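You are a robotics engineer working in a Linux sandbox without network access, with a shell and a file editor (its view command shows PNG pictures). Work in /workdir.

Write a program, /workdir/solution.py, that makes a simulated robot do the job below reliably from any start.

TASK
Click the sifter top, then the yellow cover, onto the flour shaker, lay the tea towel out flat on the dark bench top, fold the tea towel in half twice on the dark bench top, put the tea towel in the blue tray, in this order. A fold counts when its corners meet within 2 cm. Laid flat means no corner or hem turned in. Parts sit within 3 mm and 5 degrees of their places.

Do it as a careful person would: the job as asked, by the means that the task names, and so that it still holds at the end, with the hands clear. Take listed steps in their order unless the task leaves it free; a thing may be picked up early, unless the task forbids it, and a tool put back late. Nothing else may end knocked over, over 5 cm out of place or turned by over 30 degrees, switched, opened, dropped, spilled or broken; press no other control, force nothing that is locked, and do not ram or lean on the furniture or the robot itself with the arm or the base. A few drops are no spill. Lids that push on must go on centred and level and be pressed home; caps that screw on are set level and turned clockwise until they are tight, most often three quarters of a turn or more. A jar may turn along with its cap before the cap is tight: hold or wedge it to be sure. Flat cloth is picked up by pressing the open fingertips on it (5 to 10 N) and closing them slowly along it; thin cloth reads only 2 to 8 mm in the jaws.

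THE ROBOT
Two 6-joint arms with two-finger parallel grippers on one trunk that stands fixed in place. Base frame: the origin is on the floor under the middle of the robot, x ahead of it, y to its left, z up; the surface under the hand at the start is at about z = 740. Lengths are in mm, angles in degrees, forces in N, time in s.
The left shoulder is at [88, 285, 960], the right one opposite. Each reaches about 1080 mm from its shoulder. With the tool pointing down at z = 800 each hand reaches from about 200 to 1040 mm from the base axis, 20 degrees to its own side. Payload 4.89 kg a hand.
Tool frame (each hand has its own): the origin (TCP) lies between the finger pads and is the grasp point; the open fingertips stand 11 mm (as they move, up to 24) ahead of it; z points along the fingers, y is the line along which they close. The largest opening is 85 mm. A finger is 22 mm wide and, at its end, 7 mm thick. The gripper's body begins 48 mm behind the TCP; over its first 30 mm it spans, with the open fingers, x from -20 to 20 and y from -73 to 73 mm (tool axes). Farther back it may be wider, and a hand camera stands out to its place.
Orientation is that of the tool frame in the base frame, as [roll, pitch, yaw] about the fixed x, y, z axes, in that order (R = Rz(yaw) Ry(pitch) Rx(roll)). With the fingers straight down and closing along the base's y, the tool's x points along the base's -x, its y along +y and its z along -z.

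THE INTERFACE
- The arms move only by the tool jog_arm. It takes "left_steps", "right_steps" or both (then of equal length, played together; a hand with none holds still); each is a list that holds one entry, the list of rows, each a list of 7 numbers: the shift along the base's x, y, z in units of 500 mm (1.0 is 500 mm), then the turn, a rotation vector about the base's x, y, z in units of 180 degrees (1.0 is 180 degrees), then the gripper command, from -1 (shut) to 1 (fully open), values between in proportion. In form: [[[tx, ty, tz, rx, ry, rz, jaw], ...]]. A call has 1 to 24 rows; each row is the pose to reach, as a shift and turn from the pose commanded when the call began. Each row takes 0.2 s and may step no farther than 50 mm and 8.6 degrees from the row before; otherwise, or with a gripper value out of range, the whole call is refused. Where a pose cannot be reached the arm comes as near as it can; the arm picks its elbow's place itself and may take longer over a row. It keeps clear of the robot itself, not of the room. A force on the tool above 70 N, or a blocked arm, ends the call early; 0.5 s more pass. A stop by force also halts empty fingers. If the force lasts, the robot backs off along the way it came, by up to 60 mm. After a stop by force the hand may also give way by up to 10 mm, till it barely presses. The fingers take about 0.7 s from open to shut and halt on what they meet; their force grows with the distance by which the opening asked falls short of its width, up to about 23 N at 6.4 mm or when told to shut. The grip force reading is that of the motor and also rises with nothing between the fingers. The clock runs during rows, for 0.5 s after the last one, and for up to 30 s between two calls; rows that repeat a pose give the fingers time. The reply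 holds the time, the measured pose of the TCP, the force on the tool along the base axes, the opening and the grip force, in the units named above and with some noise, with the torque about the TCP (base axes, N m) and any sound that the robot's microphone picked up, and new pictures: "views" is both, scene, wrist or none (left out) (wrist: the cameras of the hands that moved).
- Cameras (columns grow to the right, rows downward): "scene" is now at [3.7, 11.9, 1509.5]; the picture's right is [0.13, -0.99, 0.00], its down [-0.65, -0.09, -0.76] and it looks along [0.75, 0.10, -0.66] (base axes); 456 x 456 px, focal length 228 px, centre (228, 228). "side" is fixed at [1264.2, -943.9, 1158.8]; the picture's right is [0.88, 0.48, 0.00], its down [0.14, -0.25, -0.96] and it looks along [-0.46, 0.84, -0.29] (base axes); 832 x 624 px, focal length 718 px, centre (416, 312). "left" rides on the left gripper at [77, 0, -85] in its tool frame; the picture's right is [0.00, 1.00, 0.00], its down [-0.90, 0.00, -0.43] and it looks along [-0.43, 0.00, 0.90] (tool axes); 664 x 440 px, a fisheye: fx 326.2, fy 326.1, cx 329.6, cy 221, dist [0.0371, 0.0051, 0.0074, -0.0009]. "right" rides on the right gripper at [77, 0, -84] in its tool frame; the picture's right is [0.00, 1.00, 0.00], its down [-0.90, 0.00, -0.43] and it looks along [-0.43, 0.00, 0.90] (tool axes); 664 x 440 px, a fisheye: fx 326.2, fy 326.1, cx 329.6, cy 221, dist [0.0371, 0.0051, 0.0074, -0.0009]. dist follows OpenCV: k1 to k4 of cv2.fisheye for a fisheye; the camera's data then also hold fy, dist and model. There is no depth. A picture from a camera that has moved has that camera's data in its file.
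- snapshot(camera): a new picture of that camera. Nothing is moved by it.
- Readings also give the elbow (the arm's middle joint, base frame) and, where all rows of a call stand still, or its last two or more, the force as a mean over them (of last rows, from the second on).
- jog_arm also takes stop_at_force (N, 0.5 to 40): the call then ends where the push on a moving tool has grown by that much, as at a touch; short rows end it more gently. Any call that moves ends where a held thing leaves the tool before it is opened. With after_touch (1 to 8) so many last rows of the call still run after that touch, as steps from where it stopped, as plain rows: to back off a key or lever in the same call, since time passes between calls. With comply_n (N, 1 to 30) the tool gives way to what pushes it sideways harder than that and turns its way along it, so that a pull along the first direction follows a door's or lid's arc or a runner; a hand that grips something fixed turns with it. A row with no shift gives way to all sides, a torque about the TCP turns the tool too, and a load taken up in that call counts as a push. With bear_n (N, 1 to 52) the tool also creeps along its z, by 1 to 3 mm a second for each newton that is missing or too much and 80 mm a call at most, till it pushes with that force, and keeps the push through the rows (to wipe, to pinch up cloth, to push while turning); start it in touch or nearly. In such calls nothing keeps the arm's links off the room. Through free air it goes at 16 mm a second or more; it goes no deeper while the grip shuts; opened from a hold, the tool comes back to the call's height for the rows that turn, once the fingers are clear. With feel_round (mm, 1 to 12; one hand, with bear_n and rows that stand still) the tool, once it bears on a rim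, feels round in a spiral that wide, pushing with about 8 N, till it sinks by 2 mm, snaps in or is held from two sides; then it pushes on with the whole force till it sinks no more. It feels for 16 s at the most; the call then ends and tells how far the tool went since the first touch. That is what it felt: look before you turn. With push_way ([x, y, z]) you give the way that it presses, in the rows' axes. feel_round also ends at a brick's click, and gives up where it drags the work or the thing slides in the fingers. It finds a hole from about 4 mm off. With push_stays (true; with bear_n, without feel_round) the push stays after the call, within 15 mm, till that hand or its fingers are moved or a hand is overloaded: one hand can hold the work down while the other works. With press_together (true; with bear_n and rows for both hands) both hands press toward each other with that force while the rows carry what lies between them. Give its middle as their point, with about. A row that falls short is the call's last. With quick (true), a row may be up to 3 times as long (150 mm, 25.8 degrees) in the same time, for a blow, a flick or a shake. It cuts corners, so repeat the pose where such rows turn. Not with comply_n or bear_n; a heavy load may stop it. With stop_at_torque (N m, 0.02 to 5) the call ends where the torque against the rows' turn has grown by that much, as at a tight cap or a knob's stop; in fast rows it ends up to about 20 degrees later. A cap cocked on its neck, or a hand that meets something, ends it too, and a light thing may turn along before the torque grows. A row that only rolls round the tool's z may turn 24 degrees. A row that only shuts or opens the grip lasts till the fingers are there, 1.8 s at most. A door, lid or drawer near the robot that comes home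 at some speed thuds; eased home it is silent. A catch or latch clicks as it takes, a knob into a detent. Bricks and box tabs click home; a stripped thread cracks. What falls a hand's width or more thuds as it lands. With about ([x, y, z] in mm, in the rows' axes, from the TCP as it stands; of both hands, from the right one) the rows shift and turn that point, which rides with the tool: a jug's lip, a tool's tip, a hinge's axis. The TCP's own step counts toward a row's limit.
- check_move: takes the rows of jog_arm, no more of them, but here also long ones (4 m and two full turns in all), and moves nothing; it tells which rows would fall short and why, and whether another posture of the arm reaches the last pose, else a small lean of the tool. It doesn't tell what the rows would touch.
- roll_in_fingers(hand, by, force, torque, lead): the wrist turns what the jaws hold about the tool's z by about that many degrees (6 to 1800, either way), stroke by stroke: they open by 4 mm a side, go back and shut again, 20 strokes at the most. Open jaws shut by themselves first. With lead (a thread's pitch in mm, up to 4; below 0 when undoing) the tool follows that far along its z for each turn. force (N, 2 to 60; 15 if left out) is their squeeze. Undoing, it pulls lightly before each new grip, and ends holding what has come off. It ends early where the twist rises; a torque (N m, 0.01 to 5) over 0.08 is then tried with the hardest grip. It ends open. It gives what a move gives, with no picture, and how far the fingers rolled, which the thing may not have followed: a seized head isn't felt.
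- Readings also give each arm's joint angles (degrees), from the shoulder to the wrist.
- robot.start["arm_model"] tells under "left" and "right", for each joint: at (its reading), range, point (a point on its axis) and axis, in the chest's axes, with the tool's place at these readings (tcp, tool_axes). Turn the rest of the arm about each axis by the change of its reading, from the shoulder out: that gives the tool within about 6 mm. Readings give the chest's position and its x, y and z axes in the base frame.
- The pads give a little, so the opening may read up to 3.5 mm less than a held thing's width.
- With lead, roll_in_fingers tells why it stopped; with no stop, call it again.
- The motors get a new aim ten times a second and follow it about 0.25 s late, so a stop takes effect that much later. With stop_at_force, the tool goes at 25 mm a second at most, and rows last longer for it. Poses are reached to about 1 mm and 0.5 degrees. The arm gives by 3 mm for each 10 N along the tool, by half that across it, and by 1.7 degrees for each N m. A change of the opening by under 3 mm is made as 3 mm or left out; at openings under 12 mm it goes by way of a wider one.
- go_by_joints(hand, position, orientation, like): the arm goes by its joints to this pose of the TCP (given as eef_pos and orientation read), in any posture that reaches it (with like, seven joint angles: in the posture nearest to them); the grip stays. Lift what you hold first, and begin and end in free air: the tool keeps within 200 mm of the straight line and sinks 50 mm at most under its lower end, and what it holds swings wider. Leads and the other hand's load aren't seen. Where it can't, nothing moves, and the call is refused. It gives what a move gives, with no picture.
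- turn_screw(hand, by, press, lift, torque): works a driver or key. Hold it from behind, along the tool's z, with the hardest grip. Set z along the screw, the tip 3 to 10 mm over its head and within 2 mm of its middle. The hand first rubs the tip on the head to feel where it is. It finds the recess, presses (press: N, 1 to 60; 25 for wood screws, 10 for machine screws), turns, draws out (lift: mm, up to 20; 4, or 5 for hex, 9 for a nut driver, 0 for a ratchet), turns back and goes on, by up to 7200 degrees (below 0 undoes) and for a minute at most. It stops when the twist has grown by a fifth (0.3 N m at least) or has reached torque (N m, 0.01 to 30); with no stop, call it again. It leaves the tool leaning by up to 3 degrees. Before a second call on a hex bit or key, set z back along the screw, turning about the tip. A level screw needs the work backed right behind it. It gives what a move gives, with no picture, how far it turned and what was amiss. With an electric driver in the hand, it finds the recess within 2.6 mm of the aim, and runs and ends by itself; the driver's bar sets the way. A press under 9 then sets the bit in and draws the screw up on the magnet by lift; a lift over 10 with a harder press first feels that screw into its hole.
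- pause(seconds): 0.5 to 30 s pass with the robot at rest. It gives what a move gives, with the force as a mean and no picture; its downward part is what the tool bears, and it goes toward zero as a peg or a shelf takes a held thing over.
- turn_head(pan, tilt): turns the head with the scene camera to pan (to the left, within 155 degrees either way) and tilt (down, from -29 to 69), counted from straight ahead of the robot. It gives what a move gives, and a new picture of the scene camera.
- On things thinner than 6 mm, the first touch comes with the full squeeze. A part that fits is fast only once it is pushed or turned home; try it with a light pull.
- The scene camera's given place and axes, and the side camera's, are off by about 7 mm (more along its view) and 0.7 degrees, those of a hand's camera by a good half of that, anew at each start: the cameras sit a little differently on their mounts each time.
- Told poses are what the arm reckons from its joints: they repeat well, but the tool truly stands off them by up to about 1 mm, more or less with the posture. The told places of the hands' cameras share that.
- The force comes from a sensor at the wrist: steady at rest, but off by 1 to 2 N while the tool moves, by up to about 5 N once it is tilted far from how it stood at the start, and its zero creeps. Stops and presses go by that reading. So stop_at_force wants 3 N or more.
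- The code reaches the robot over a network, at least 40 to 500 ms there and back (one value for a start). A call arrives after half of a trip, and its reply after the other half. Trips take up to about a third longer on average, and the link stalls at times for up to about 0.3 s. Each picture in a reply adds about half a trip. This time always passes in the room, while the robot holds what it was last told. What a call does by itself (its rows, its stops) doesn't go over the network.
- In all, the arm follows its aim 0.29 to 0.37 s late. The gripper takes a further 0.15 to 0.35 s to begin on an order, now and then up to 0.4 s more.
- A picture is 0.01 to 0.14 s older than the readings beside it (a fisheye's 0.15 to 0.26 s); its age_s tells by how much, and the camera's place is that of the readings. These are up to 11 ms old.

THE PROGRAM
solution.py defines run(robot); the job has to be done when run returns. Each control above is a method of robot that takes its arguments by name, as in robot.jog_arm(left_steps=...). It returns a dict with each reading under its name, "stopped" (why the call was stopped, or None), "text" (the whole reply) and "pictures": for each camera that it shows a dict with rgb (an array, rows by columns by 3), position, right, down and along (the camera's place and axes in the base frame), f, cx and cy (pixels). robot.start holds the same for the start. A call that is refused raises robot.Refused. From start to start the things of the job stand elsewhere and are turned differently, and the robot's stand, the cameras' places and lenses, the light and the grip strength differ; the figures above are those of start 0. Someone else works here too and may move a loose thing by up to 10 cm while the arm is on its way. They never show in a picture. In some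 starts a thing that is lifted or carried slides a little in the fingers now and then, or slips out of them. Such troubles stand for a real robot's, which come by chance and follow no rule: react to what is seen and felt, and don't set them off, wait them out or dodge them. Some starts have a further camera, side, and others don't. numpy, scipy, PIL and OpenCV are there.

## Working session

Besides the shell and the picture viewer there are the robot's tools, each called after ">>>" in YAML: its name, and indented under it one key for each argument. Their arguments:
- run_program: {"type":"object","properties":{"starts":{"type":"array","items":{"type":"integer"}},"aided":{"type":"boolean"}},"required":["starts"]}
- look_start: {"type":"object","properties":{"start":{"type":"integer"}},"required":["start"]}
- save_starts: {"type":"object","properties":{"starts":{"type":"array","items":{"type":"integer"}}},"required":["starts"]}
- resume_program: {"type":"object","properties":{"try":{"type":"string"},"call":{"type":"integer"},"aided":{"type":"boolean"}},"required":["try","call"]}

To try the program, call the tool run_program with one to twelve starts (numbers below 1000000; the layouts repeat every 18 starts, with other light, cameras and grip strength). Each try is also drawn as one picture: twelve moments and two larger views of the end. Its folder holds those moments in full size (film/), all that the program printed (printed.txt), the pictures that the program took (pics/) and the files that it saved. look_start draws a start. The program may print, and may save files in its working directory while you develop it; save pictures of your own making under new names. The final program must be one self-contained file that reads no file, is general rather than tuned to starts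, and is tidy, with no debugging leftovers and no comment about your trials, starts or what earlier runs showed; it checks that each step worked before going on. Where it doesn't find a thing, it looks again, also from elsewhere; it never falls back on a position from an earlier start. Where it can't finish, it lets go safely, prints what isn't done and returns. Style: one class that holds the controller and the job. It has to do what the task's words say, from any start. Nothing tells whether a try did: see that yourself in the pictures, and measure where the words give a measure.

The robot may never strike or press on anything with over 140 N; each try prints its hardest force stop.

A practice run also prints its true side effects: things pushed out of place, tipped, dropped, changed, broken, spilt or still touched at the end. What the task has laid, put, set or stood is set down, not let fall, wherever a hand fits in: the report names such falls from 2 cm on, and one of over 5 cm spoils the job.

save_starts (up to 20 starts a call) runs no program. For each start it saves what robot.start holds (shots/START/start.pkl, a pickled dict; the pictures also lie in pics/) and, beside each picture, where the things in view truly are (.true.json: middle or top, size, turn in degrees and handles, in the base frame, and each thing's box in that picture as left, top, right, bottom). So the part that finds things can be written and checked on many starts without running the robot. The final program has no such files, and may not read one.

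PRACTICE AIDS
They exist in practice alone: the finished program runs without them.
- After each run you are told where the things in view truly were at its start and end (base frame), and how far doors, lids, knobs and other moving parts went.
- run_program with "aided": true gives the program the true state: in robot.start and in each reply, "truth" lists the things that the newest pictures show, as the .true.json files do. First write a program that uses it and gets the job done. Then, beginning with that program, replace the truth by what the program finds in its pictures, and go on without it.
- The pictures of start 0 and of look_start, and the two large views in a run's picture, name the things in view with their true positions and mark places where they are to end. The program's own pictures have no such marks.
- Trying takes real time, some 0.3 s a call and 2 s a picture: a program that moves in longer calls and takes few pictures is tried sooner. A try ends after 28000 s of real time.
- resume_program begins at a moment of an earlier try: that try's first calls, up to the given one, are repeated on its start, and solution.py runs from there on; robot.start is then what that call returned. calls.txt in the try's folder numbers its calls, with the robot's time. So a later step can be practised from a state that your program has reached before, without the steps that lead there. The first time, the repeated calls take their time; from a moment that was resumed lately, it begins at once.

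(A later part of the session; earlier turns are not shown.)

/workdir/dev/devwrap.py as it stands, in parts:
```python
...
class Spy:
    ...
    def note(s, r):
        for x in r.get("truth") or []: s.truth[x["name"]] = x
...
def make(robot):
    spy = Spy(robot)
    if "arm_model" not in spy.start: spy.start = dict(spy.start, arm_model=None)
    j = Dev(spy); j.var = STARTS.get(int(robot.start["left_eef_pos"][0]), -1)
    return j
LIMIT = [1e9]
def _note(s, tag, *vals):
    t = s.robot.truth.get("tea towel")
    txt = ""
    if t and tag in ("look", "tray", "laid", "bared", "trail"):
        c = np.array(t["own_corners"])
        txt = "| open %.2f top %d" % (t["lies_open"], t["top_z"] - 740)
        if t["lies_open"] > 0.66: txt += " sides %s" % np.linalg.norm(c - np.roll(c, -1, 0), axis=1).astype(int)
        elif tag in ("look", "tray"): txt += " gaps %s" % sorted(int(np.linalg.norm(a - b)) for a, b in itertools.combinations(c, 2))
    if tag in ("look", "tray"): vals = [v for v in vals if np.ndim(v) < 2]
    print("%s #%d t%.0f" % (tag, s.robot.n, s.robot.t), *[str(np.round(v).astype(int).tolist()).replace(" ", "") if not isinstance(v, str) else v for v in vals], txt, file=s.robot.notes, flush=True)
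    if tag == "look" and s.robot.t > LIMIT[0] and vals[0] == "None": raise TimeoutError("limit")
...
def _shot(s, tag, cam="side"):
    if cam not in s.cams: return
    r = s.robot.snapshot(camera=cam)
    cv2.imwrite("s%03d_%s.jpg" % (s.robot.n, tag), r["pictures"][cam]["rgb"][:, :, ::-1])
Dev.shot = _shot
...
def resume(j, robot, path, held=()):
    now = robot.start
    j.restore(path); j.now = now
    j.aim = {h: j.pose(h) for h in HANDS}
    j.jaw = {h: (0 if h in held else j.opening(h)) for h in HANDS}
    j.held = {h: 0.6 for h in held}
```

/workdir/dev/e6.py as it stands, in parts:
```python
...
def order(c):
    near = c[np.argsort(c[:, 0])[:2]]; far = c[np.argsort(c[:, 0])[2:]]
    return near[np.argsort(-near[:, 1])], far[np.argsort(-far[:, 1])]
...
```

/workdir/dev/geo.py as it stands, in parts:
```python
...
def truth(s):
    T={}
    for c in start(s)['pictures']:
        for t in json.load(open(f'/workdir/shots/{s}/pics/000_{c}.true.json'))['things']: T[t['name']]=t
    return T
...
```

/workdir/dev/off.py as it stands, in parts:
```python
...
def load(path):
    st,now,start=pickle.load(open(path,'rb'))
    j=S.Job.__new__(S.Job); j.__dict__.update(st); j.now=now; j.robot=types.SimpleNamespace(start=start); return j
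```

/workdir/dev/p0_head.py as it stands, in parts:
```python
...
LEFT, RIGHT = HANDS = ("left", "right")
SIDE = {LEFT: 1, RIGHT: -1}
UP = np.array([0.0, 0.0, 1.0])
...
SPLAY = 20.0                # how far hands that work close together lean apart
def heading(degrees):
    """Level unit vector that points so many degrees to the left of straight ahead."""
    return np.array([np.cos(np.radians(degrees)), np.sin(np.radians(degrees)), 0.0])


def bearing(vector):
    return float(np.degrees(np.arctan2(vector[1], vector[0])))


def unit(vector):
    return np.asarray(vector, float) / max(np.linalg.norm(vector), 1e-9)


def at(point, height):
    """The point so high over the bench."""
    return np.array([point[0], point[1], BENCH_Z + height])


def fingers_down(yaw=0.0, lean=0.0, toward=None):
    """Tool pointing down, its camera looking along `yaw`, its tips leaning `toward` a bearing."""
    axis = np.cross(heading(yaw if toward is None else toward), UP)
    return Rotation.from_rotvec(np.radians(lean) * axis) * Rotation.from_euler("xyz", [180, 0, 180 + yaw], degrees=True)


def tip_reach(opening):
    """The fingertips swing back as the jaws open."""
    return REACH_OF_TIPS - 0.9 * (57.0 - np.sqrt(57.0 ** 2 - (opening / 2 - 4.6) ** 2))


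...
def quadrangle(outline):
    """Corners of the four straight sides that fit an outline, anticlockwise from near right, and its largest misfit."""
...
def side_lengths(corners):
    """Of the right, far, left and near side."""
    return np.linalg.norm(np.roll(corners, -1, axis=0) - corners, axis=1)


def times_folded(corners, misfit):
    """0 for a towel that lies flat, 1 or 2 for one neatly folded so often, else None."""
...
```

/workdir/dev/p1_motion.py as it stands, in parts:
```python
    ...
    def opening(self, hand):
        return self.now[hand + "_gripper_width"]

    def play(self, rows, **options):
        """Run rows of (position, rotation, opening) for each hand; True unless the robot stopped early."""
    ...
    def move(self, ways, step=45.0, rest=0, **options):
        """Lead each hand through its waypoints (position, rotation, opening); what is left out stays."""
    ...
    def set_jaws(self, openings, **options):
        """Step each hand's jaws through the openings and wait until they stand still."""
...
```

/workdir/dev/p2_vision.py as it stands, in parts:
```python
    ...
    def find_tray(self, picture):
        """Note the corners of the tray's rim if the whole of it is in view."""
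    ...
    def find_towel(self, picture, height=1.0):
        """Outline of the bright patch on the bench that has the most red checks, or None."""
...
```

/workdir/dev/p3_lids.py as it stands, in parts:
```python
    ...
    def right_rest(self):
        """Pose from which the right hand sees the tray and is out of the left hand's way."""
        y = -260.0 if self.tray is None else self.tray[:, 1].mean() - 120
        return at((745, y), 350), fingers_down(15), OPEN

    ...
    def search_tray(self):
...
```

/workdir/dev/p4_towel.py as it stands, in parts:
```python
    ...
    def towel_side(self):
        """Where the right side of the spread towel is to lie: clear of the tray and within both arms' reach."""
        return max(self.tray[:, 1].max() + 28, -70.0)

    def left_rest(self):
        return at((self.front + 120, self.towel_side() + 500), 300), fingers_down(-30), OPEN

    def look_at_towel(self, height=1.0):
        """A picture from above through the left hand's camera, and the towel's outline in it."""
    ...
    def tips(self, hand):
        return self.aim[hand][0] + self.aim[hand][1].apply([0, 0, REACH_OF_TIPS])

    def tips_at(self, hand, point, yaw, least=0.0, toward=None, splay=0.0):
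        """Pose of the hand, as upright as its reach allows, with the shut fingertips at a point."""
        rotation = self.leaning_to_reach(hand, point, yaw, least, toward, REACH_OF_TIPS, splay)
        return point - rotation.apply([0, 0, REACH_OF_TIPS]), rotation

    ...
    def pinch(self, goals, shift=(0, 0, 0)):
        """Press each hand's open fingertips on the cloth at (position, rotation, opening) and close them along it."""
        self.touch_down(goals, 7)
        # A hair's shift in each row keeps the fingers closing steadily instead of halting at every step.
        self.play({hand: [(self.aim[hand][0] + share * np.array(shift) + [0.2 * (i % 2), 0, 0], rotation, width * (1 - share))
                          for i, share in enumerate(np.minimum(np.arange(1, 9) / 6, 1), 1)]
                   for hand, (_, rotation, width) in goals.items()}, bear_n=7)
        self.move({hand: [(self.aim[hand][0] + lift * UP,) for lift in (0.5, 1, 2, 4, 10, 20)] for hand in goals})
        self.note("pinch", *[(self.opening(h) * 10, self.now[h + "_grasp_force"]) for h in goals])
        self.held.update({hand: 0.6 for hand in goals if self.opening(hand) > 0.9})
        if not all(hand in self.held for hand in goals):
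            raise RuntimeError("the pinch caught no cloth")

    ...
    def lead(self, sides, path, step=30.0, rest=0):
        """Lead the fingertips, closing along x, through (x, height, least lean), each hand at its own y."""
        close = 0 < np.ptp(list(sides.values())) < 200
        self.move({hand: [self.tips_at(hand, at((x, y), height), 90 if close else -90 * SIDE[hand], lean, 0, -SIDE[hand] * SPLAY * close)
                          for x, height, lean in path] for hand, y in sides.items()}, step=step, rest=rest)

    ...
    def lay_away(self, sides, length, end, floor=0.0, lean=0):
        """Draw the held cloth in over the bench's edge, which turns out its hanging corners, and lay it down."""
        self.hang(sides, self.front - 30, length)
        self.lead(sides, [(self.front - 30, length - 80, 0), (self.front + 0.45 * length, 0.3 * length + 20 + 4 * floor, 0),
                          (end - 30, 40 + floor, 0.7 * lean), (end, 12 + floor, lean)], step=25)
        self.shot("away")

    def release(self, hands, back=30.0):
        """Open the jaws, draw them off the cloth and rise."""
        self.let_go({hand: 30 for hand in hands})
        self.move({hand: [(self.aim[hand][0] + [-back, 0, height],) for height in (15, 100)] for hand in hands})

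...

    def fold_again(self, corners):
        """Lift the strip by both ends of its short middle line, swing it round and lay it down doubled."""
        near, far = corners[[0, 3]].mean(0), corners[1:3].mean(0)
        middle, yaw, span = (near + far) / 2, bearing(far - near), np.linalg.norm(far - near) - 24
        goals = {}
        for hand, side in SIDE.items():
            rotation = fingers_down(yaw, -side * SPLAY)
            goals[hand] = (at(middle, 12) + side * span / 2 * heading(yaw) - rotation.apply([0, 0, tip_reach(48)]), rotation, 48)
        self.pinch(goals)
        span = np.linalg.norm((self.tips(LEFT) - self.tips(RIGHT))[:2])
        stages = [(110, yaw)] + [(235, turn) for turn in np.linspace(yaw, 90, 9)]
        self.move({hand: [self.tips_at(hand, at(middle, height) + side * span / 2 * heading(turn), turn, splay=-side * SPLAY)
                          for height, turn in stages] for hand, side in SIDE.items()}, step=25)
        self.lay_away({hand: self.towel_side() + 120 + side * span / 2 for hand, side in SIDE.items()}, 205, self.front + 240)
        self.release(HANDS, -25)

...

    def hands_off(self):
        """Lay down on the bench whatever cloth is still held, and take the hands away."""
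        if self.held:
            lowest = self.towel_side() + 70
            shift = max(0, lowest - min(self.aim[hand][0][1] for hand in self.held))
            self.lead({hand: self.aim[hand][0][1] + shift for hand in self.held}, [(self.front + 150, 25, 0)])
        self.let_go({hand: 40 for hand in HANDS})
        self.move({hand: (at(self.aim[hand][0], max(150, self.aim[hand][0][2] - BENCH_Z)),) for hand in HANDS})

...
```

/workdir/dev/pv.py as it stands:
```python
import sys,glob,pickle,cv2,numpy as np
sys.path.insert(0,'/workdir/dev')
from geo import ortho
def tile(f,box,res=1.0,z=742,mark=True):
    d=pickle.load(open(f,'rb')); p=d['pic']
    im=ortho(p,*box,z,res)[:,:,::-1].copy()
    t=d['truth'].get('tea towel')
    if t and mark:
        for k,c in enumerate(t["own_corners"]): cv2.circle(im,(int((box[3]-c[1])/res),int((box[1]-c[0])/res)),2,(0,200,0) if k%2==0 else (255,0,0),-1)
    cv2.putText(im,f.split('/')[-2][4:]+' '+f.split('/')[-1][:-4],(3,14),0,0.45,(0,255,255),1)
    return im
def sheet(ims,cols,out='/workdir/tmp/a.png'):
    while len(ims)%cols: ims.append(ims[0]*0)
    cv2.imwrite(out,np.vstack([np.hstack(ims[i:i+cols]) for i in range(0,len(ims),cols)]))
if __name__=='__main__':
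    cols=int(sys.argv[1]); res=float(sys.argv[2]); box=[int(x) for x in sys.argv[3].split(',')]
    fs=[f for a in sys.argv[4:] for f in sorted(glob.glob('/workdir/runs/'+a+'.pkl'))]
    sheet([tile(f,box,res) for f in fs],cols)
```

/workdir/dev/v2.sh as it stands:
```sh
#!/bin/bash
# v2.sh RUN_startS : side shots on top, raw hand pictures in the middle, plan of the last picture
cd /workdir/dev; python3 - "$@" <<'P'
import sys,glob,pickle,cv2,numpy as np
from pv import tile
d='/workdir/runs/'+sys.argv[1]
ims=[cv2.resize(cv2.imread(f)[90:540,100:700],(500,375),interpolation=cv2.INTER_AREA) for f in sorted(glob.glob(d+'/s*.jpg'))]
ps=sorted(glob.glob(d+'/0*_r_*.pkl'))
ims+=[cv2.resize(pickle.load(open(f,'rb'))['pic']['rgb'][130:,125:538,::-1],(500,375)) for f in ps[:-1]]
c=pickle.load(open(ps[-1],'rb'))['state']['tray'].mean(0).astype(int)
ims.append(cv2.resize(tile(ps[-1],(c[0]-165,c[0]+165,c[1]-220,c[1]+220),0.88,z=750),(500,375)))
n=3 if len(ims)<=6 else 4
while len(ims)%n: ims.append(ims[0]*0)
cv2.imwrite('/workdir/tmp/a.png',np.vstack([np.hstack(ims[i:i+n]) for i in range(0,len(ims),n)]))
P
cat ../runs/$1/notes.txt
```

View /workdir/tmp/a.png

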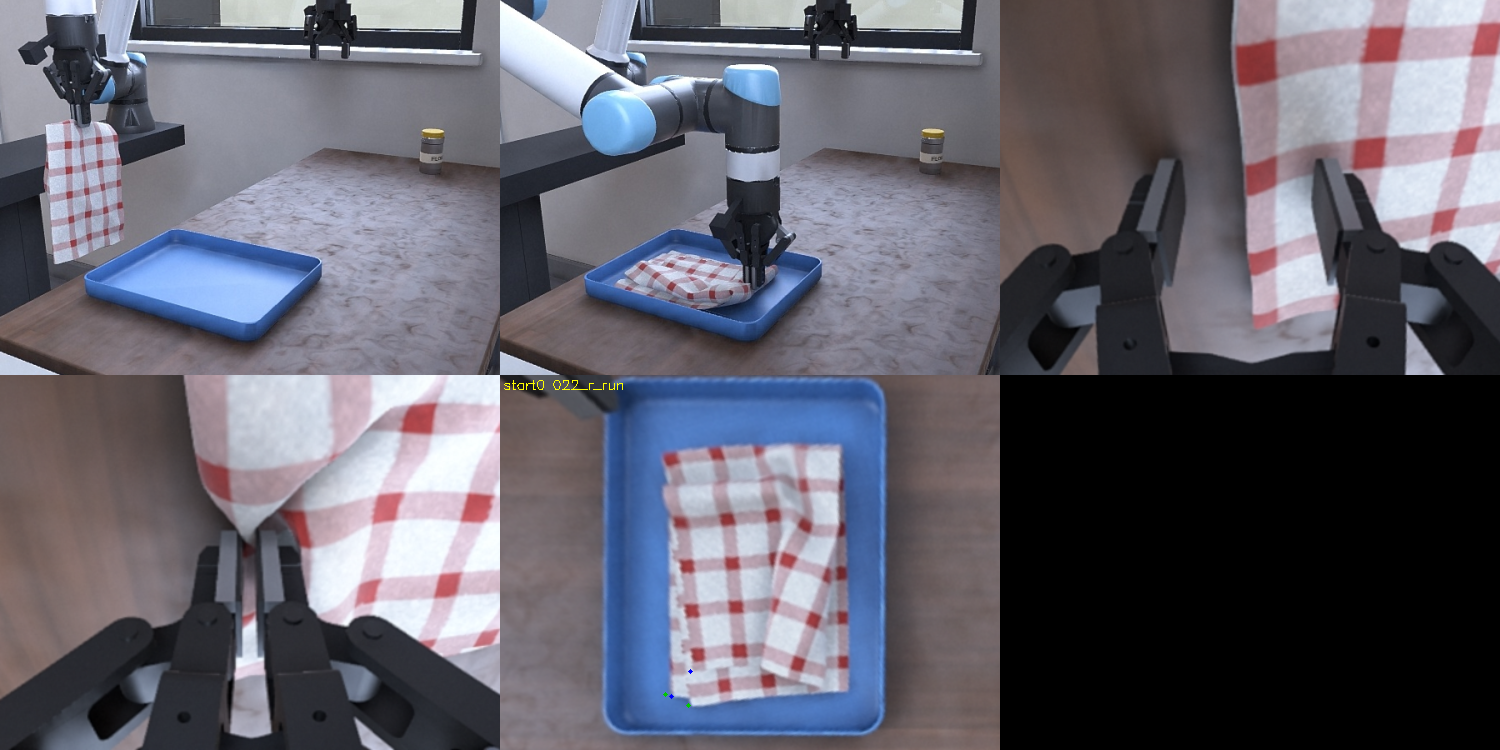

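```bash
cd /workdir/dev; python3 - <<'P'
s=open('p4_towel.py').read()
a=s.index('    def fold_again(self'); b=s.index('    def hands_off(self')
new='''    def pinch_line(self, right, left, width, shift=(0, 0, 0)):
        """Pinch both ends of a short line with hands that lean apart; gives the distance between them."""
        yaw, goals = bearing(left - right), {}
        for hand, spot in ((RIGHT, right), (LEFT, left)):
            rotation = fingers_down(yaw, -SIDE[hand] * SPLAY)
            goals[hand] = (at(spot, 12) - rotation.apply([0, 0, tip_reach(width)]), rotation, width)
        self.pinch(goals, shift)
        return np.linalg.norm((self.tips(LEFT) - self.tips(RIGHT))[:2])

    def fold_again(self, corners):
        """Lift the strip by both ends of its short middle line, swing it round and lay it down doubled."""
        near, far = corners[[0, 3]].mean(0), corners[1:3].mean(0)
        middle, across = (near + far) / 2, unit(far - near)
        span = self.pinch_line(near + 12 * across, far - 12 * across, 48.0)
        stages = [(110, bearing(across))] + [(235, yaw) for yaw in np.linspace(bearing(across), 90, 9)]
        self.move({hand: [self.tips_at(hand, at(middle, height) + side * span / 2 * heading(yaw), yaw, splay=-side * SPLAY)
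                          for height, yaw in stages] for hand, side in SIDE.items()}, step=25)
        self.lay_away({hand: self.towel_side() + 120 + side * span / 2 for hand, side in SIDE.items()}, 205, self.front + 225, lean=15)
        self.release(HANDS, 0)

    def put_in_tray(self, corners):
        """Pin the folded towel just behind its fold, scoop the fold up, and draw it in over the tray's rim."""
        if not self.find_tray(self.picture(RIGHT)):
            self.search_tray()
        along = unit(corners[2] - corners[1])
        inward = np.array([-along[1], along[0]])
        span = self.pinch_line(corners[1] + 16 * along + 3 * inward, corners[2] - 16 * along + 3 * inward, 44.0, (*19 * inward, 0))
        self.picture(RIGHT)
        x, y = corners[1:3].mean(0)
        self.lead({hand: y + side * span / 2 for hand, side in SIDE.items()}, [(x - 70, 120, 0), (x - 130, 245, 0)], step=22)
        x, y = self.tray.mean(0)
        sides = {hand: y + side * span / 2 for hand, side in SIDE.items()}
        self.lead(sides, [(self.front + 50, 260, 0)], step=25)
        self.lay_away(sides, 205, x + 90, floor=5.0)
        self.release(HANDS, -15)
        self.move({LEFT: self.left_rest(), RIGHT: self.right_rest()}, rest=1)
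        corners, misfit = quadrangle(self.find_towel(self.picture(RIGHT), 10.0))
        self.note("tray", corners, side_lengths(corners), misfit)

'''
open('p4_towel.py','w').write(s[:a]+new+s[b:])
P
cat > r5.py <<'E'
def look(j, h=3.5):
    picture, outline = j.look_at_towel(h); corners, misfit = quadrangle(outline)
    j.note("look", str(times_folded(corners, misfit)), side_lengths(corners), misfit); return corners
def run(robot):
    j = make(robot)
    try:
        resume(j, robot, "/workdir/runs/023_start0/cp_f2.pkl")
        j.put_in_tray(look(j, 10))
    except Exception:
        print(traceback.format_exc()[-400:], file=j.robot.notes, flush=True)
E
./mk.sh p0_head.py p1_motion.py p2_vision.py p3_lids.py p4_towel.py devwrap.py r5.py
```

```text
ok
```

>>> resume_program:
  try: "023_start0"
  call: 165
  aided: true

```text
start 0: the program ran to its end; ended at 363 s after 21 calls; force stops 0; side effects: none; picture: runs/026_start0/film.png
truly, at the start (base frame, mm): flour shaker middle [653.0, 537.0, 784.0], turned -114.0 degrees; sifter top middle [682.0, 343.0, 751.0], turned 150.0 degrees; shaker cover middle [765.0, 599.0, 747.0], turned 11.0 degrees; tea towel middle [860.0, 106.0, 760.0], its own corners [[804.0, 229.0, 741.0], [800.0, 120.0, 741.0], [970.0, 1.0, 741.0], [823.0, 46.0, 773.0]], 20% lying open; dark bench top top [885.0, 100.0, 740.0], turned -90.0 degrees; linen tray top [780.0, -245.0, 744.0], turned -90.0 degrees; blue tray middle [780.0, -245.0, 755.0], turned -90.0 degrees
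truly, at the end (base frame, mm): flour shaker middle [926.0, 571.0, 784.0], turned -115.0 degrees; sifter top middle [926.0, 571.0, 831.0], turned 147.0 degrees; shaker cover middle [926.0, 571.0, 841.0], turned 12.0 degrees; tea towel middle [771.0, -263.0, 749.0], its own corners [[677.0, -173.0, 745.0], [641.0, -250.0, 745.0], [639.0, -245.0, 746.0], [678.0, -172.0, 746.0]], 28% lying open; dark bench top top [885.0, 100.0, 740.0], turned -90.0 degrees; linen tray top [780.0, -245.0, 744.0], turned -90.0 degrees; blue tray middle [780.0, -245.0, 755.0], turned -90.0 degrees
```

```bash
cd /workdir/dev; ./v2.sh 026_start0; sed -n 5,20p ../runs/026_start0/log.txt | cut -c1-230
```

```text
look #3 t328 2 [218,153,219,160] 4 | open 0.26 top 17 gaps [7, 7, 8, 11, 11, 13]
pinch #9 t339 [39,23] [28,4] 
tray #21 t362 [224,156,226,188] 31 | open 0.28 top 39 gaps [1, 5, 81, 82, 85, 86]
5 t=331.2 pinch>touch_down>travel {} | l [840.6, 124.2, 808.3] F[-1.7, -2.5, 0.0] w43.9 g0.0 | r [837.9, -11.7, 807.3] F[-0.2, 0.2, -0.2] w44.9 g0.0 
6 t=332.4 pinch_line>pinch>touch_down {} | l [840.7, 123.6, 772.2] F[-1.5, -1.8, -0.2] w43.9 g0.0 | r [838.1, -11.6, 772.9] F[0.1, 0.2, 0.0] w44.9 g0.1 
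7 t=333.9 pinch_line>pinch>touch_down {'bear_n': 7} | l [841.0, 121.8, 768.4] F[-2.5, -0.2, 7.8] w44.9 g2.0 | r [838.6, -8.3, 766.0] F[-1.4, -1.7, 7.6] w45.3 g1.3 
8 t=336.2 put_in_tray>pinch_line>pinch {'bear_n': 7} | l [823.0, 121.9, 770.4] F[1.1, -2.9, 8.2] w3.7 g5.6 | r [820.2, -7.8, 768.9] F[2.3, 1.6, 6.7] w6.9 g16.0 
9 t=338.7 put_in_tray>pinch_line>pinch {} | l [821.5, 122.4, 785.2] F[-1.6, -2.2, -0.5] w2.8 g4.4 | r [818.8, -7.5, 783.5] F[-0.8, 0.6, -0.6] w3.9 g23.0 
10 snapshot {'camera': 'right'} put_in_tray>picture>picture
11 t=341.9 put_in_tray>lead {} | l [710.1, 121.4, 1002.1] F[-1.0, -2.6, -0.9] w2.8 g4.0 | r [710.4, -8.2, 1001.3] F[-22.2, 3.2, 1.5] w3.9 g22.9 
12 t=346.1 put_in_tray>lead {} | l [626.6, -181.8, 1018.5] F[-1.7, -2.7, -0.3] w2.8 g4.2 | r [626.2, -312.8, 1017.2] F[-2.1, 1.1, -0.1] w3.9 g22.5 
13 t=347.8 put_in_tray>lay_away>hang {} | l [625.9, -183.2, 1018.3] F[-1.7, -2.4, -0.2] w2.8 g4.3 | r [626.1, -313.0, 1017.1] F[-0.3, 1.0, -0.5] w3.9 g23.1 
14 t=350.1 lay_away>hang>lead {} | l [545.9, -182.8, 997.4] F[-1.2, -2.7, -0.4] w2.8 g4.2 | r [546.6, -312.9, 996.7] F[-0.2, 0.5, -0.5] w3.9 g23.2 
15 snapshot {'camera': 'side'} lay_away>hang>_shot
16 t=355.1 put_in_tray>lay_away>lead {} | l [865.1, -182.8, 778.9] F[-1.3, -2.3, 0.9] w2.8 g3.8 | r [870.9, -311.9, 780.1] F[-0.3, 0.6, 0.0] w3.9 g22.4 
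17 snapshot {'camera': 'side'} put_in_tray>lay_away>_shot
18 t=356.8 release>let_go>set_jaws {} | l [865.1, -183.0, 779.4] F[-1.0, -2.0, 1.2] w29.9 g0.1 | r [871.0, -313.0, 780.0] F[-0.2, 0.5, -0.6] w29.9 g0.1 
19 t=358.2 put_in_tray>release {} | l [877.8, -182.1, 846.9] F[-0.7, -2.4, 0.5] w29.9 g0.0 | r [885.8, -313.0, 880.5] F[-0.5, 0.6, -0.3] w29.9 g0.0 ['left hand out of reach, approached as far as the arm can: row 3 (row 3: joint 3 
20 t=362.4 put_in_tray {} | l [697.3, 430.0, 1040.2] F[-0.4, -0.4, -0.3] w85.1 g0.0 | r [744.5, -368.1, 1090.6] F[0.7, -0.1, -0.6] w84.9 g0.0 
```

View /workdir/tmp/a.png

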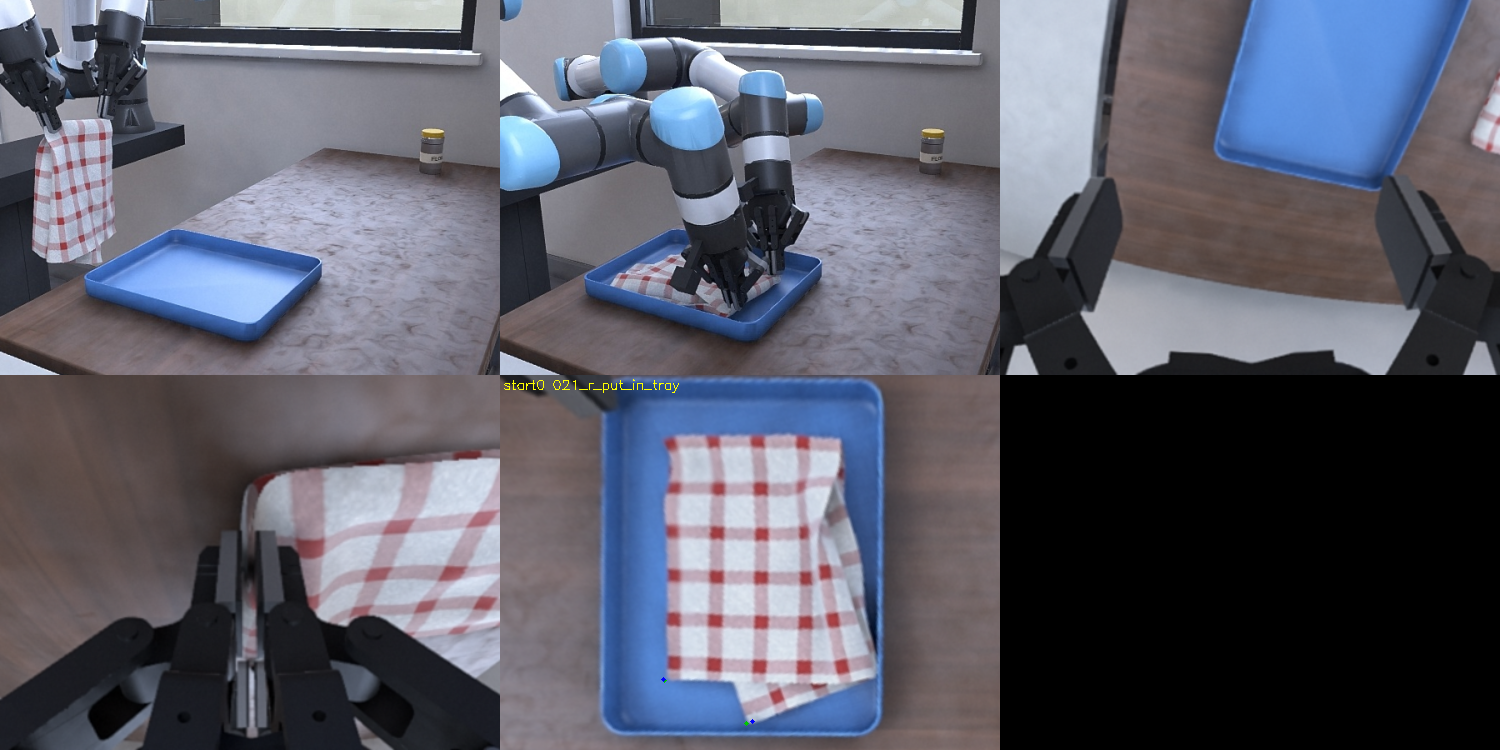

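```bash
cd /workdir/runs; grep -h "^pinch" 017_start*/notes.txt | grep -o "\[[0-9]*,[0-9]*\]" | sort | uniq -c | sort -k2 -t[ -n | awk '{printf "%s:%s ",$2,$1}'; echo; grep -h "^pinch" 01[89]_*/notes.txt 02*/notes.txt | tr '\n' ' '; echo; sed -n 28,30p 023_start0/log.txt | cut -c1-250; sed -n 6,9p 023_start0/log.txt | cut -c1-250; python3 - <<'P'
import pickle
d=pickle.load(open('/workdir/runs/026_start0/003_l_look_at_towel.pkl','rb')); print(d['truth']['tea towel'])
P
```

```text
[0,28]:1 [0,30]:1 [0,24]:2 [7,34]:1 [16,31]:1 [16,40]:1 [17,40]:1 [17,41]:2 [19,19]:1 [19,37]:1 [19,38]:1 [19,39]:1 [19,30]:2 [19,40]:3 [20,29]:1 [20,31]:1 [20,40]:1 [20,30]:2 [21,18]:1 [21,38]:1 [23,18]:1 [23,25]:1 [23,26]:1 [23,27]:1 [23,29]:1 [23,38]:1 [23,39]:1 [23,42]:1 [23,22]:2 [23,43]:2 [23,24]:3 [23,41]:3 [23,28]:5 [23,23]:6 [24,23]:1 [24,25]:1 [24,32]:1 [24,36]:1 [24,29]:2 [24,40]:3 [24,41]:3 [24,31]:4 [24,30]:7 [25,40]:1 [25,33]:2 [25,34]:4 [27,41]:1 [27,5]:1 [27,40]:2 [28,40]:2 [29,29]:1 [29,28]:2 [29,34]:2 [31,11]:1 [31,41]:1 [32,21]:1 [32,3]:1 [32,34]:2 [35,40]:2 [36,30]:1 [36,40]:1 [36,41]:1 [37,23]:1 [37,40]:1 [37,6]:1 [40,23]:1 [40,28]:1 [40,41]:1 [40,42]:1 [40,30]:2 [43,30]:1 [43,3]:1 [44,23]:1 [45,19]:1 [48,18]:1 [48,4]:1 [52,11]:1 [52,8]:1 [59,8]:1 [64,6]:1 [69,21]:1 [76,19]:1 [96,29]:1 [123,22]:1 
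pinch #9 t303 [37,23] [44,22]  pinch #29 t340 [37,22] [64,17]  pinch #8 t296 [44,22] [32,23]  pinch #27 t336 [37,23]  pinch #14 t342 [140,23]  pinch #9 t340 [60,15]  pinch #8 t298 [39,23] [32,22]  pinch #29 t336 [0,0] [0,18]  pinch #11 t342 [28,23]  pinch #9 t339 [39,23] [28,4]  
28 snapshot {'camera': 'right'} picture>picture
29 t=336.1 set_jaws {} | l [815.6, 120.0, 772.1] F[-1.6, -1.5, 1.9] w0.0 g0.1 | r [815.6, -20.4, 771.6] F[0.7, 0.3, -0.1] w0.0 g18.3 
30 t=339.2 lead {} | l [707.0, 119.3, 1004.7] F[-1.1, -2.2, -0.9] w0.0 g0.0 | r [706.8, -20.0, 1006.2] F[-0.1, 0.8, -0.7] w0.0 g18.8 
6 t=289.3 fold2>pinch>touch_down {'bear_n': 7} | l [808.6, 142.6, 766.8] F[0.2, 0.1, 9.5] w49.2 g1.4 | r [670.5, 142.3, 763.4] F[0.3, -0.8, 9.2] w57.5 g4.3 
7 t=295.6 fold2>pinch {'bear_n': 7} | l [809.2, 143.1, 770.0] F[-1.4, 0.3, 8.1] w8.1 g16.2 | r [669.2, 142.4, 767.9] F[2.1, -0.1, 8.0] w3.7 g22.9 
8 t=298.2 fold2>pinch {} | l [807.4, 142.6, 785.0] F[-1.0, -0.2, -1.8] w3.9 g22.8 | r [668.4, 142.5, 782.0] F[0.8, -0.7, -1.0] w3.2 g22.4 
9 t=303.8 fold2 {} | l [749.8, 211.1, 992.8] F[-1.5, -2.3, -1.0] w3.9 g22.5 | r [723.5, 73.8, 992.2] F[-0.3, 0.9, -0.4] w3.2 g22.7 
{'name': 'tea towel', 'centre': [730.0, 59.0, 744.0], 'corners': [[620.0, -18.0, 750.0], [833.0, -22.0, 754.0], [842.0, 132.0, 752.0], [621.0, 135.0, 744.0]], 'top_z': 757.0, 'own_corners': [[632.0, 133.0, 741.0], [626.0, 128.0, 742.0], [621.0, 135.0, 744.0], [632.0, 139.0, 746.0]], 'lies_open': 0.26}
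```

```bash
cd /workdir/runs; python3 - <<'P'
import re,glob
for f in sorted(glob.glob('017_start*/log.txt')):
    L=open(f).read().splitlines()
    for i,l in enumerate(L):
        if re.search(r'>pinch \{\}',l):
            for h,w,g in re.findall(r'\| (\w) \[.*?\] F\[.*?\] w([\d.]+) g([\d.]+)',l):
                if float(g)<12:
                    seq=[]
                    for k in range(i-2,i+7):
                        m=re.search(r'\| %s \[.*?\] F\[.*?\] w([\d.]+) g([\d.]+)'%h,L[k]) if k<len(L) else None
                        t=re.search(r't=([\d.]+)',L[k]) if k<len(L) else None
                        if m: seq.append(f"{t.group(1)}:{m.group(1)}/{m.group(2)}")
                    print(f[4:11],l.split()[0],h,' '.join(seq))
P
```

```text
start0/ 93 r 168.5:32.4/1.0 172.4:8.5/15.3 173.3:3.2/3.4 174.4:3.2/3.8 179.5:3.2/3.7 185.0:3.2/3.6 186.5:29.9/0.0
start10 64 l 129.4:40.0/0.3 138.4:8.4/11.8 139.8:6.4/5.6 144.8:5.9/4.4 150.7:5.9/3.4 152.1:5.9/4.6
start10 90 l 205.9:40.7/0.8 214.5:6.4/9.1 215.8:5.9/8.2 220.7:4.4/30.0 226.6:4.4/28.8 227.9:4.4/29.9
start11 139 l 306.5:44.3/0.0 310.2:3.1/11.5 311.4:3.1/11.0 312.5:3.1/11.3 318.1:3.1/11.1 323.8:3.1/11.0 325.5:30.0/0.1
start12 175 r 378.4:44.8/1.6 387.6:2.7/4.5 389.3:2.7/4.6 390.5:2.7/4.9 395.1:3.2/5.3 400.6:2.7/4.6 402.4:30.0/0.1
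start13 158 l 352.6:45.1/1.7 361.9:8.8/6.2 363.1:0.0/2.0 364.9:40.0/0.0 366.4:40.0/0.1 373.2:84.8/0.0 377.4:44.8/0.0
start5/ 64 l 100.9:40.0/1.3 109.2:6.1/9.0 110.1:4.3/3.4 114.3:4.3/2.9 119.8:4.3/3.2 120.7:4.3/3.9
start6/ 77 l 146.9:40.3/1.0 155.1:4.7/10.2 156.3:3.7/6.4 161.3:3.7/5.7 167.1:3.7/5.5 168.2:3.7/5.9
start7/ 64 l 118.3:40.0/0.0 121.4:8.0/17.0 122.6:5.2/7.8 127.4:5.2/7.4 133.2:4.8/7.0 134.4:4.8/6.9
start7/ 115 l 259.1:39.6/0.1 262.3:10.4/27.1 263.6:5.2/10.8 269.0:4.4/31.1 274.8:4.4/30.3 276.0:4.4/30.4
start7/ 128 l 293.8:40.4/0.2 302.8:4.8/4.1 304.0:4.8/3.5 308.6:2.8/31.2 314.4:2.8/30.7 315.5:2.8/30.5
```

```bash
cd /workdir/runs; grep -h "press_home>set_jaws" 017_start*/log.txt | grep -o "w[0-9.]* g[0-9.]*" | tr '\n' ';'; echo; grep -h "draw_flat>touch_down {}" 017_start*/log.txt | grep -o "w[0-9.]* g[0-9.]*" | tr '\n' ';'; echo; grep -h "take_part>set_jaws" 017_start*/log.txt | grep -o "w[0-9.]* g[0-9.]*" | tr '\n' ';'; echo; sed -n 148,151p 026_start0/calls.txt | cut -c1-300;  sed -n 172,175p 026_start0/calls.txt | cut -c1-300
```

```text
w0.0 g17.7;w0.0 g18.4;w0.0 g24.6;w0.0 g24.0;w0.0 g32.9;w0.0 g29.9;w0.0 g29.1;w0.0 g32.0;w0.0 g21.5;w0.0 g24.2;w0.0 g32.6;w0.0 g32.8;w0.0 g20.6;w0.0 g22.2;w0.0 g24.1;w0.0 g25.6;w0.0 g30.1;w0.0 g28.9;w0.0 g22.3;w0.0 g21.9;w0.0 g34.7;w0.0 g33.9;w0.0 g24.2;w0.0 g24.2;
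w0.0 g18.4;w0.0 g19.0;w0.0 g30.5;w0.0 g30.5;w0.0 g17.7;w0.0 g21.4;w0.0 g24.5;w0.0 g23.8;w0.0 g24.5;w0.0 g22.0;w0.0 g23.9;w0.0 g23.8;w0.0 g23.7;w0.0 g33.1;w0.0 g26.1;w0.0 g33.2;w0.0 g32.3;w0.0 g24.4;w0.0 g22.4;w0.0 g22.8;w0.0 g22.7;w0.0 g20.4;w0.0 g20.4;w0.0 g22.0;w0.0 g23.0;w0.0 g21.3;w0.0 g28.1;w0.0 g25.5;w0.0 g27.7;w0.0 g27.0;w0.0 g27.7;w0.0 g27.6;w0.0 g27.2;w0.0 g24.0;w0.0 g26.1;w0.0 g30.5;w0.0 g24.7;w0.0 g25.4;w0.0 g34.5;w0.0 g35.0;w0.0 g34.3;w0.0 g32.5;w0.0 g33.8;w0.0 g34.5;w0.0 g33.7;w0.0 g34.6;w0.0 g21.5;w0.0 g21.8;w0.0 g24.3;w0.0 g23.3;
w59.1 g23.1;w54.7 g22.5;w58.4 g22.7;w58.3 g30.0;w54.3 g29.5;w58.3 g29.4;w59.2 g40.4;w54.8 g40.7;w59.7 g39.6;w54.0 g39.3;w59.7 g39.8;w59.5 g30.0;w54.7 g29.7;w59.5 g30.3;w59.2 g40.7;w54.4 g40.7;w59.2 g40.6;w58.9 g28.4;w54.0 g26.9;w58.9 g27.5;w59.8 g34.0;w54.7 g34.0;w59.8 g34.2;w0.0 g31.3;w59.5 g39.9;w54.9 g39.8;w58.9 g39.4;w59.2 g30.8;w54.8 g30.8;w59.2 g30.9;w59.7 g42.7;w54.8 g42.5;w59.7 g42.4;w59.5 g29.5;w54.0 g29.6;w59.5 g29.7;
148 295.6 s jog_arm
149 298.2 s jog_arm
150 303.8 s jog_arm
151 304.9 s jog_arm
172 333.9 s jog_arm
173 336.2 s jog_arm
174 338.7 s jog_arm
175 338.8 s snapshot
```

```bash
cd /workdir/dev; python3 - <<'P'
s=open('p4_towel.py').read()
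s=s.replace('''        self.move({hand: [(self.aim[hand][0] + lift * UP,) for lift in (0.5, 1, 2, 4, 10, 20)] for hand in goals})
''','''        self.move({hand: [(self.aim[hand][0] + lift * UP,) for lift in (0.5, 1, 2, 4, 7)] for hand in goals})
        for _ in range(2):
            # Jaws that have halted on a fold stay slack when it gives way, until they get a fresh order.
            slack = [hand for hand in goals if self.now[hand + "_grasp_force"] < 14]
            if slack:
                self.note("slack", *[(self.opening(h) * 10, self.now[h + "_grasp_force"]) for h in slack])
                self.set_jaws({hand: [3.3, 0, 0] for hand in slack})
        self.move({hand: (self.aim[hand][0] + 15 * UP,) for hand in goals}, step=8)
''')
s=s.replace("corners[1] + 16 * along + 3 * inward, corners[2] - 16 * along + 3 * inward, 44.0, (*19 * inward, 0))","corners[1] + 16 * along + 8 * inward, corners[2] - 18 * along + 8 * inward, 48.0, (*21 * inward, 0))")
s=s.replace("self.lay_away(sides, 205, x + 90, floor=5.0)\n        self.release(HANDS, -15)","self.lay_away(sides, 200, x + 85, floor=5.0, lean=10)\n        self.release(HANDS, -5)")
open('p4_towel.py','w').write(s)
P
./mk.sh p0_head.py p1_motion.py p2_vision.py p3_lids.py p4_towel.py devwrap.py r5.py
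```

```text
ok
```

>>> resume_program:
  try: "023_start0"
  call: 165
  aided: true

```text
start 0: the program ran to its end; ended at 362 s after 22 calls; force stops 0; side effects: none; picture: runs/027_start0/film.png
truly, at the start (base frame, mm): flour shaker middle [653.0, 537.0, 784.0], turned -114.0 degrees; sifter top middle [682.0, 343.0, 751.0], turned 150.0 degrees; shaker cover middle [765.0, 599.0, 747.0], turned 11.0 degrees; tea towel middle [860.0, 106.0, 760.0], its own corners [[804.0, 229.0, 741.0], [800.0, 120.0, 741.0], [970.0, 1.0, 741.0], [823.0, 46.0, 773.0]], 20% lying open; dark bench top top [885.0, 100.0, 740.0], turned -90.0 degrees; linen tray top [780.0, -245.0, 744.0], turned -90.0 degrees; blue tray middle [780.0, -245.0, 755.0], turned -90.0 degrees
truly, at the end (base frame, mm): flour shaker middle [926.0, 571.0, 784.0], turned -115.0 degrees; sifter top middle [926.0, 571.0, 831.0], turned 147.0 degrees; shaker cover middle [926.0, 571.0, 841.0], turned 12.0 degrees; tea towel middle [770.0, -265.0, 749.0], its own corners [[666.0, -189.0, 745.0], [636.0, -258.0, 746.0], [635.0, -253.0, 747.0], [685.0, -169.0, 745.0]], 30% lying open; dark bench top top [885.0, 100.0, 740.0], turned -90.0 degrees; linen tray top [780.0, -245.0, 744.0], turned -90.0 degrees; blue tray middle [780.0, -245.0, 755.0], turned -90.0 degrees
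```

```bash
cd /workdir/dev; ./v2.sh 027_start0; sed -n 7,13p ../runs/027_start0/log.txt | cut -c1-230
```

```text
look #3 t328 2 [218,153,219,160] 4 | open 0.26 top 17 gaps [7, 7, 8, 11, 11, 13]
pinch #10 t339 [39,23] [103,22] 
tray #22 t362 [234,160,222,186] 32 | open 0.30 top 33 gaps [5, 27, 71, 75, 97, 101]
7 t=334.1 pinch_line>pinch>touch_down {'bear_n': 7} | l [835.8, 119.6, 766.4] F[-1.9, -0.2, 8.5] w49.2 g2.2 | r [833.0, -8.4, 765.5] F[-1.0, -1.3, 7.7] w49.2 g1.4 
8 t=336.4 put_in_tray>pinch_line>pinch {'bear_n': 7} | l [815.6, 120.1, 770.0] F[0.6, -3.4, 8.2] w11.3 g22.8 | r [813.6, -7.9, 768.8] F[1.8, 0.4, 8.6] w4.4 g22.6 
9 t=338.1 put_in_tray>pinch_line>pinch {} | l [814.6, 119.8, 771.8] F[-1.1, -2.0, 0.2] w10.3 g23.0 | r [811.9, -8.1, 771.4] F[-0.7, 0.4, -0.1] w3.9 g22.9 
10 t=339.2 put_in_tray>pinch_line>pinch {} | l [814.1, 120.0, 786.8] F[-1.2, -2.1, -0.5] w10.3 g22.4 | r [811.5, -8.1, 785.4] F[7.5, -0.9, 0.1] w3.9 g22.8 
11 snapshot {'camera': 'right'} put_in_tray>picture>picture
12 t=342.4 put_in_tray>lead {} | l [710.7, 120.0, 1002.2] F[-1.2, -2.3, -1.0] w10.3 g22.8 | r [710.2, -7.4, 1002.4] F[-0.9, 0.5, -0.4] w3.9 g23.1 
13 t=346.6 put_in_tray>lead {} | l [626.3, -183.2, 1017.3] F[-1.8, -2.0, -0.3] w10.3 g22.8 | r [625.4, -311.6, 1017.7] F[1.3, 1.2, 0.0] w3.9 g22.4 
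```

View /workdir/tmp/a.png

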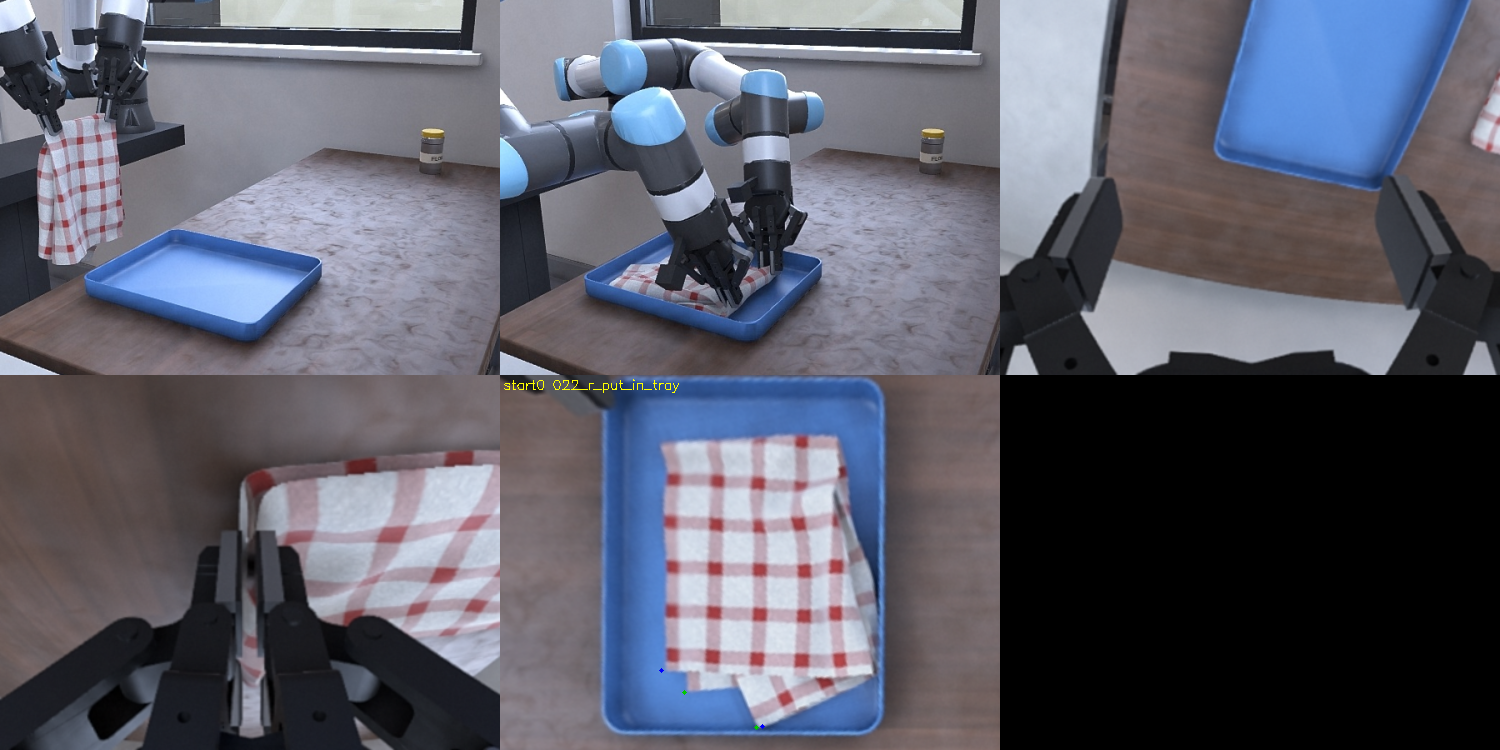

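```bash
cd /workdir/dev; python3 - <<'P'
s=open('p4_towel.py').read()
s=s.replace("corners[1] + 16 * along + 8 * inward, corners[2] - 18 * along + 8 * inward, 48.0, (*21 * inward, 0))","corners[1] + 16 * along + 50 * inward, corners[2] - 18 * along + 50 * inward, 56.0)")
s=s.replace("[(x - 70, 120, 0), (x - 130, 245, 0)]","[(x - 100, 100, 0), (x - 150, 205, 0)]")
s=s.replace("[(self.front + 50, 260, 0)], step=25)","[(self.front + 50, 215, 0)], step=25)")
s=s.replace("""self.lay_away(sides, 200, x + 85, floor=5.0, lean=10)
        self.release(HANDS, -5)""","""self.lay_away(sides, 160, x + 45, floor=5.0)
        self.move({hand: (None,) for hand in HANDS}, rest=3, bear_n=5)
        self.play({hand: [(self.aim[hand][0] + [0.2 * (i % 2), 0, 0], self.aim[hand][1], 56 * share)
                          for i, share in enumerate(np.minimum(np.arange(1, 9) / 6, 1), 1)] for hand in HANDS}, bear_n=5)
        self.held = {}
        self.move({hand: (self.aim[hand][0] + 70 * UP,) for hand in HANDS})""")
open('p4_towel.py','w').write(s)
s=open('devwrap.py').read()
s=s.replace('''    cv2.imwrite("s%03d_%s.jpg"''','''    t = s.robot.truth.get("tea towel")
    if t and VERBOSE[0]: print("  ", tag, np.array(t["own_corners"]).astype(int).tolist(), file=s.robot.notes, flush=True)
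    cv2.imwrite("s%03d_%s.jpg"''').replace("LIMIT = [1e9]","LIMIT = [1e9]; VERBOSE = [False]")
open('devwrap.py','w').write(s)
P
sed -i 's/    j = make(robot)/    j = make(robot); VERBOSE[0] = True/' r5.py
./mk.sh p0_head.py p1_motion.py p2_vision.py p3_lids.py p4_towel.py devwrap.py r5.py
```

```text
ok
```

>>> resume_program:
  try: "023_start0"
  call: 165
  aided: true

```text
start 0: the program ran to its end; ended at 368 s after 23 calls; force stops 0; side effects: none; picture: runs/028_start0/film.png
truly, at the start (base frame, mm): flour shaker middle [653.0, 537.0, 784.0], turned -114.0 degrees; sifter top middle [682.0, 343.0, 751.0], turned 150.0 degrees; shaker cover middle [765.0, 599.0, 747.0], turned 11.0 degrees; tea towel middle [860.0, 106.0, 760.0], its own corners [[804.0, 229.0, 741.0], [800.0, 120.0, 741.0], [970.0, 1.0, 741.0], [823.0, 46.0, 773.0]], 20% lying open; dark bench top top [885.0, 100.0, 740.0], turned -90.0 degrees; linen tray top [780.0, -245.0, 744.0], turned -90.0 degrees; blue tray middle [780.0, -245.0, 755.0], turned -90.0 degrees
truly, at the end (base frame, mm): flour shaker middle [926.0, 571.0, 784.0], turned -115.0 degrees; sifter top middle [926.0, 571.0, 831.0], turned 147.0 degrees; shaker cover middle [926.0, 571.0, 841.0], turned 12.0 degrees; tea towel middle [748.0, -256.0, 752.0], its own corners [[638.0, -255.0, 772.0], [649.0, -186.0, 746.0], [650.0, -179.0, 748.0], [666.0, -172.0, 748.0]], 25% lying open; dark bench top top [885.0, 100.0, 740.0], turned -90.0 degrees; linen tray top [780.0, -245.0, 744.0], turned -90.0 degrees; blue tray middle [780.0, -245.0, 755.0], turned -90.0 degrees
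```

```bash
cd /workdir/dev; ./v2.sh 028_start0; sed -n 7,10p ../runs/028_start0/log.txt | cut -c1-230
```

```text
look #3 t328 2 [218,153,219,160] 4 | open 0.26 top 17 gaps [7, 7, 8, 11, 11, 13]
pinch #10 t342 [39,23] [115,23] 
   hang [[652, -264, 745], [553, -181, 768], [543, -178, 770], [541, -166, 791]]
   away [[642, -253, 769], [668, -181, 747], [670, -175, 748], [686, -168, 748]]
tray #23 t368 [221,154,178,186] 32 | open 0.25 top 37 gaps [7, 17, 22, 74, 80, 90]
7 t=334.1 pinch_line>pinch>touch_down {'bear_n': 7} | l [794.2, 120.7, 767.2] F[-1.5, 0.0, 7.3] w56.8 g1.6 | r [791.2, -7.0, 765.0] F[-1.2, -1.3, 7.1] w56.8 g1.6 
8 t=338.4 put_in_tray>pinch_line>pinch {'bear_n': 7} | l [793.7, 121.1, 771.4] F[-2.2, -1.8, 7.2] w12.9 g14.2 | r [792.3, -7.1, 769.6] F[0.4, 1.0, 8.9] w4.4 g22.7 
9 t=340.7 put_in_tray>pinch_line>pinch {} | l [793.3, 121.0, 774.3] F[-1.4, -2.1, -0.2] w11.5 g23.0 | r [790.6, -7.9, 772.1] F[-0.2, 1.1, 0.5] w4.4 g23.0 
10 t=341.8 put_in_tray>pinch_line>pinch {} | l [793.2, 121.2, 788.8] F[-1.6, -2.2, -0.8] w11.5 g23.0 | r [791.0, -7.6, 786.7] F[-0.6, 0.3, -0.8] w3.9 g22.8 
```

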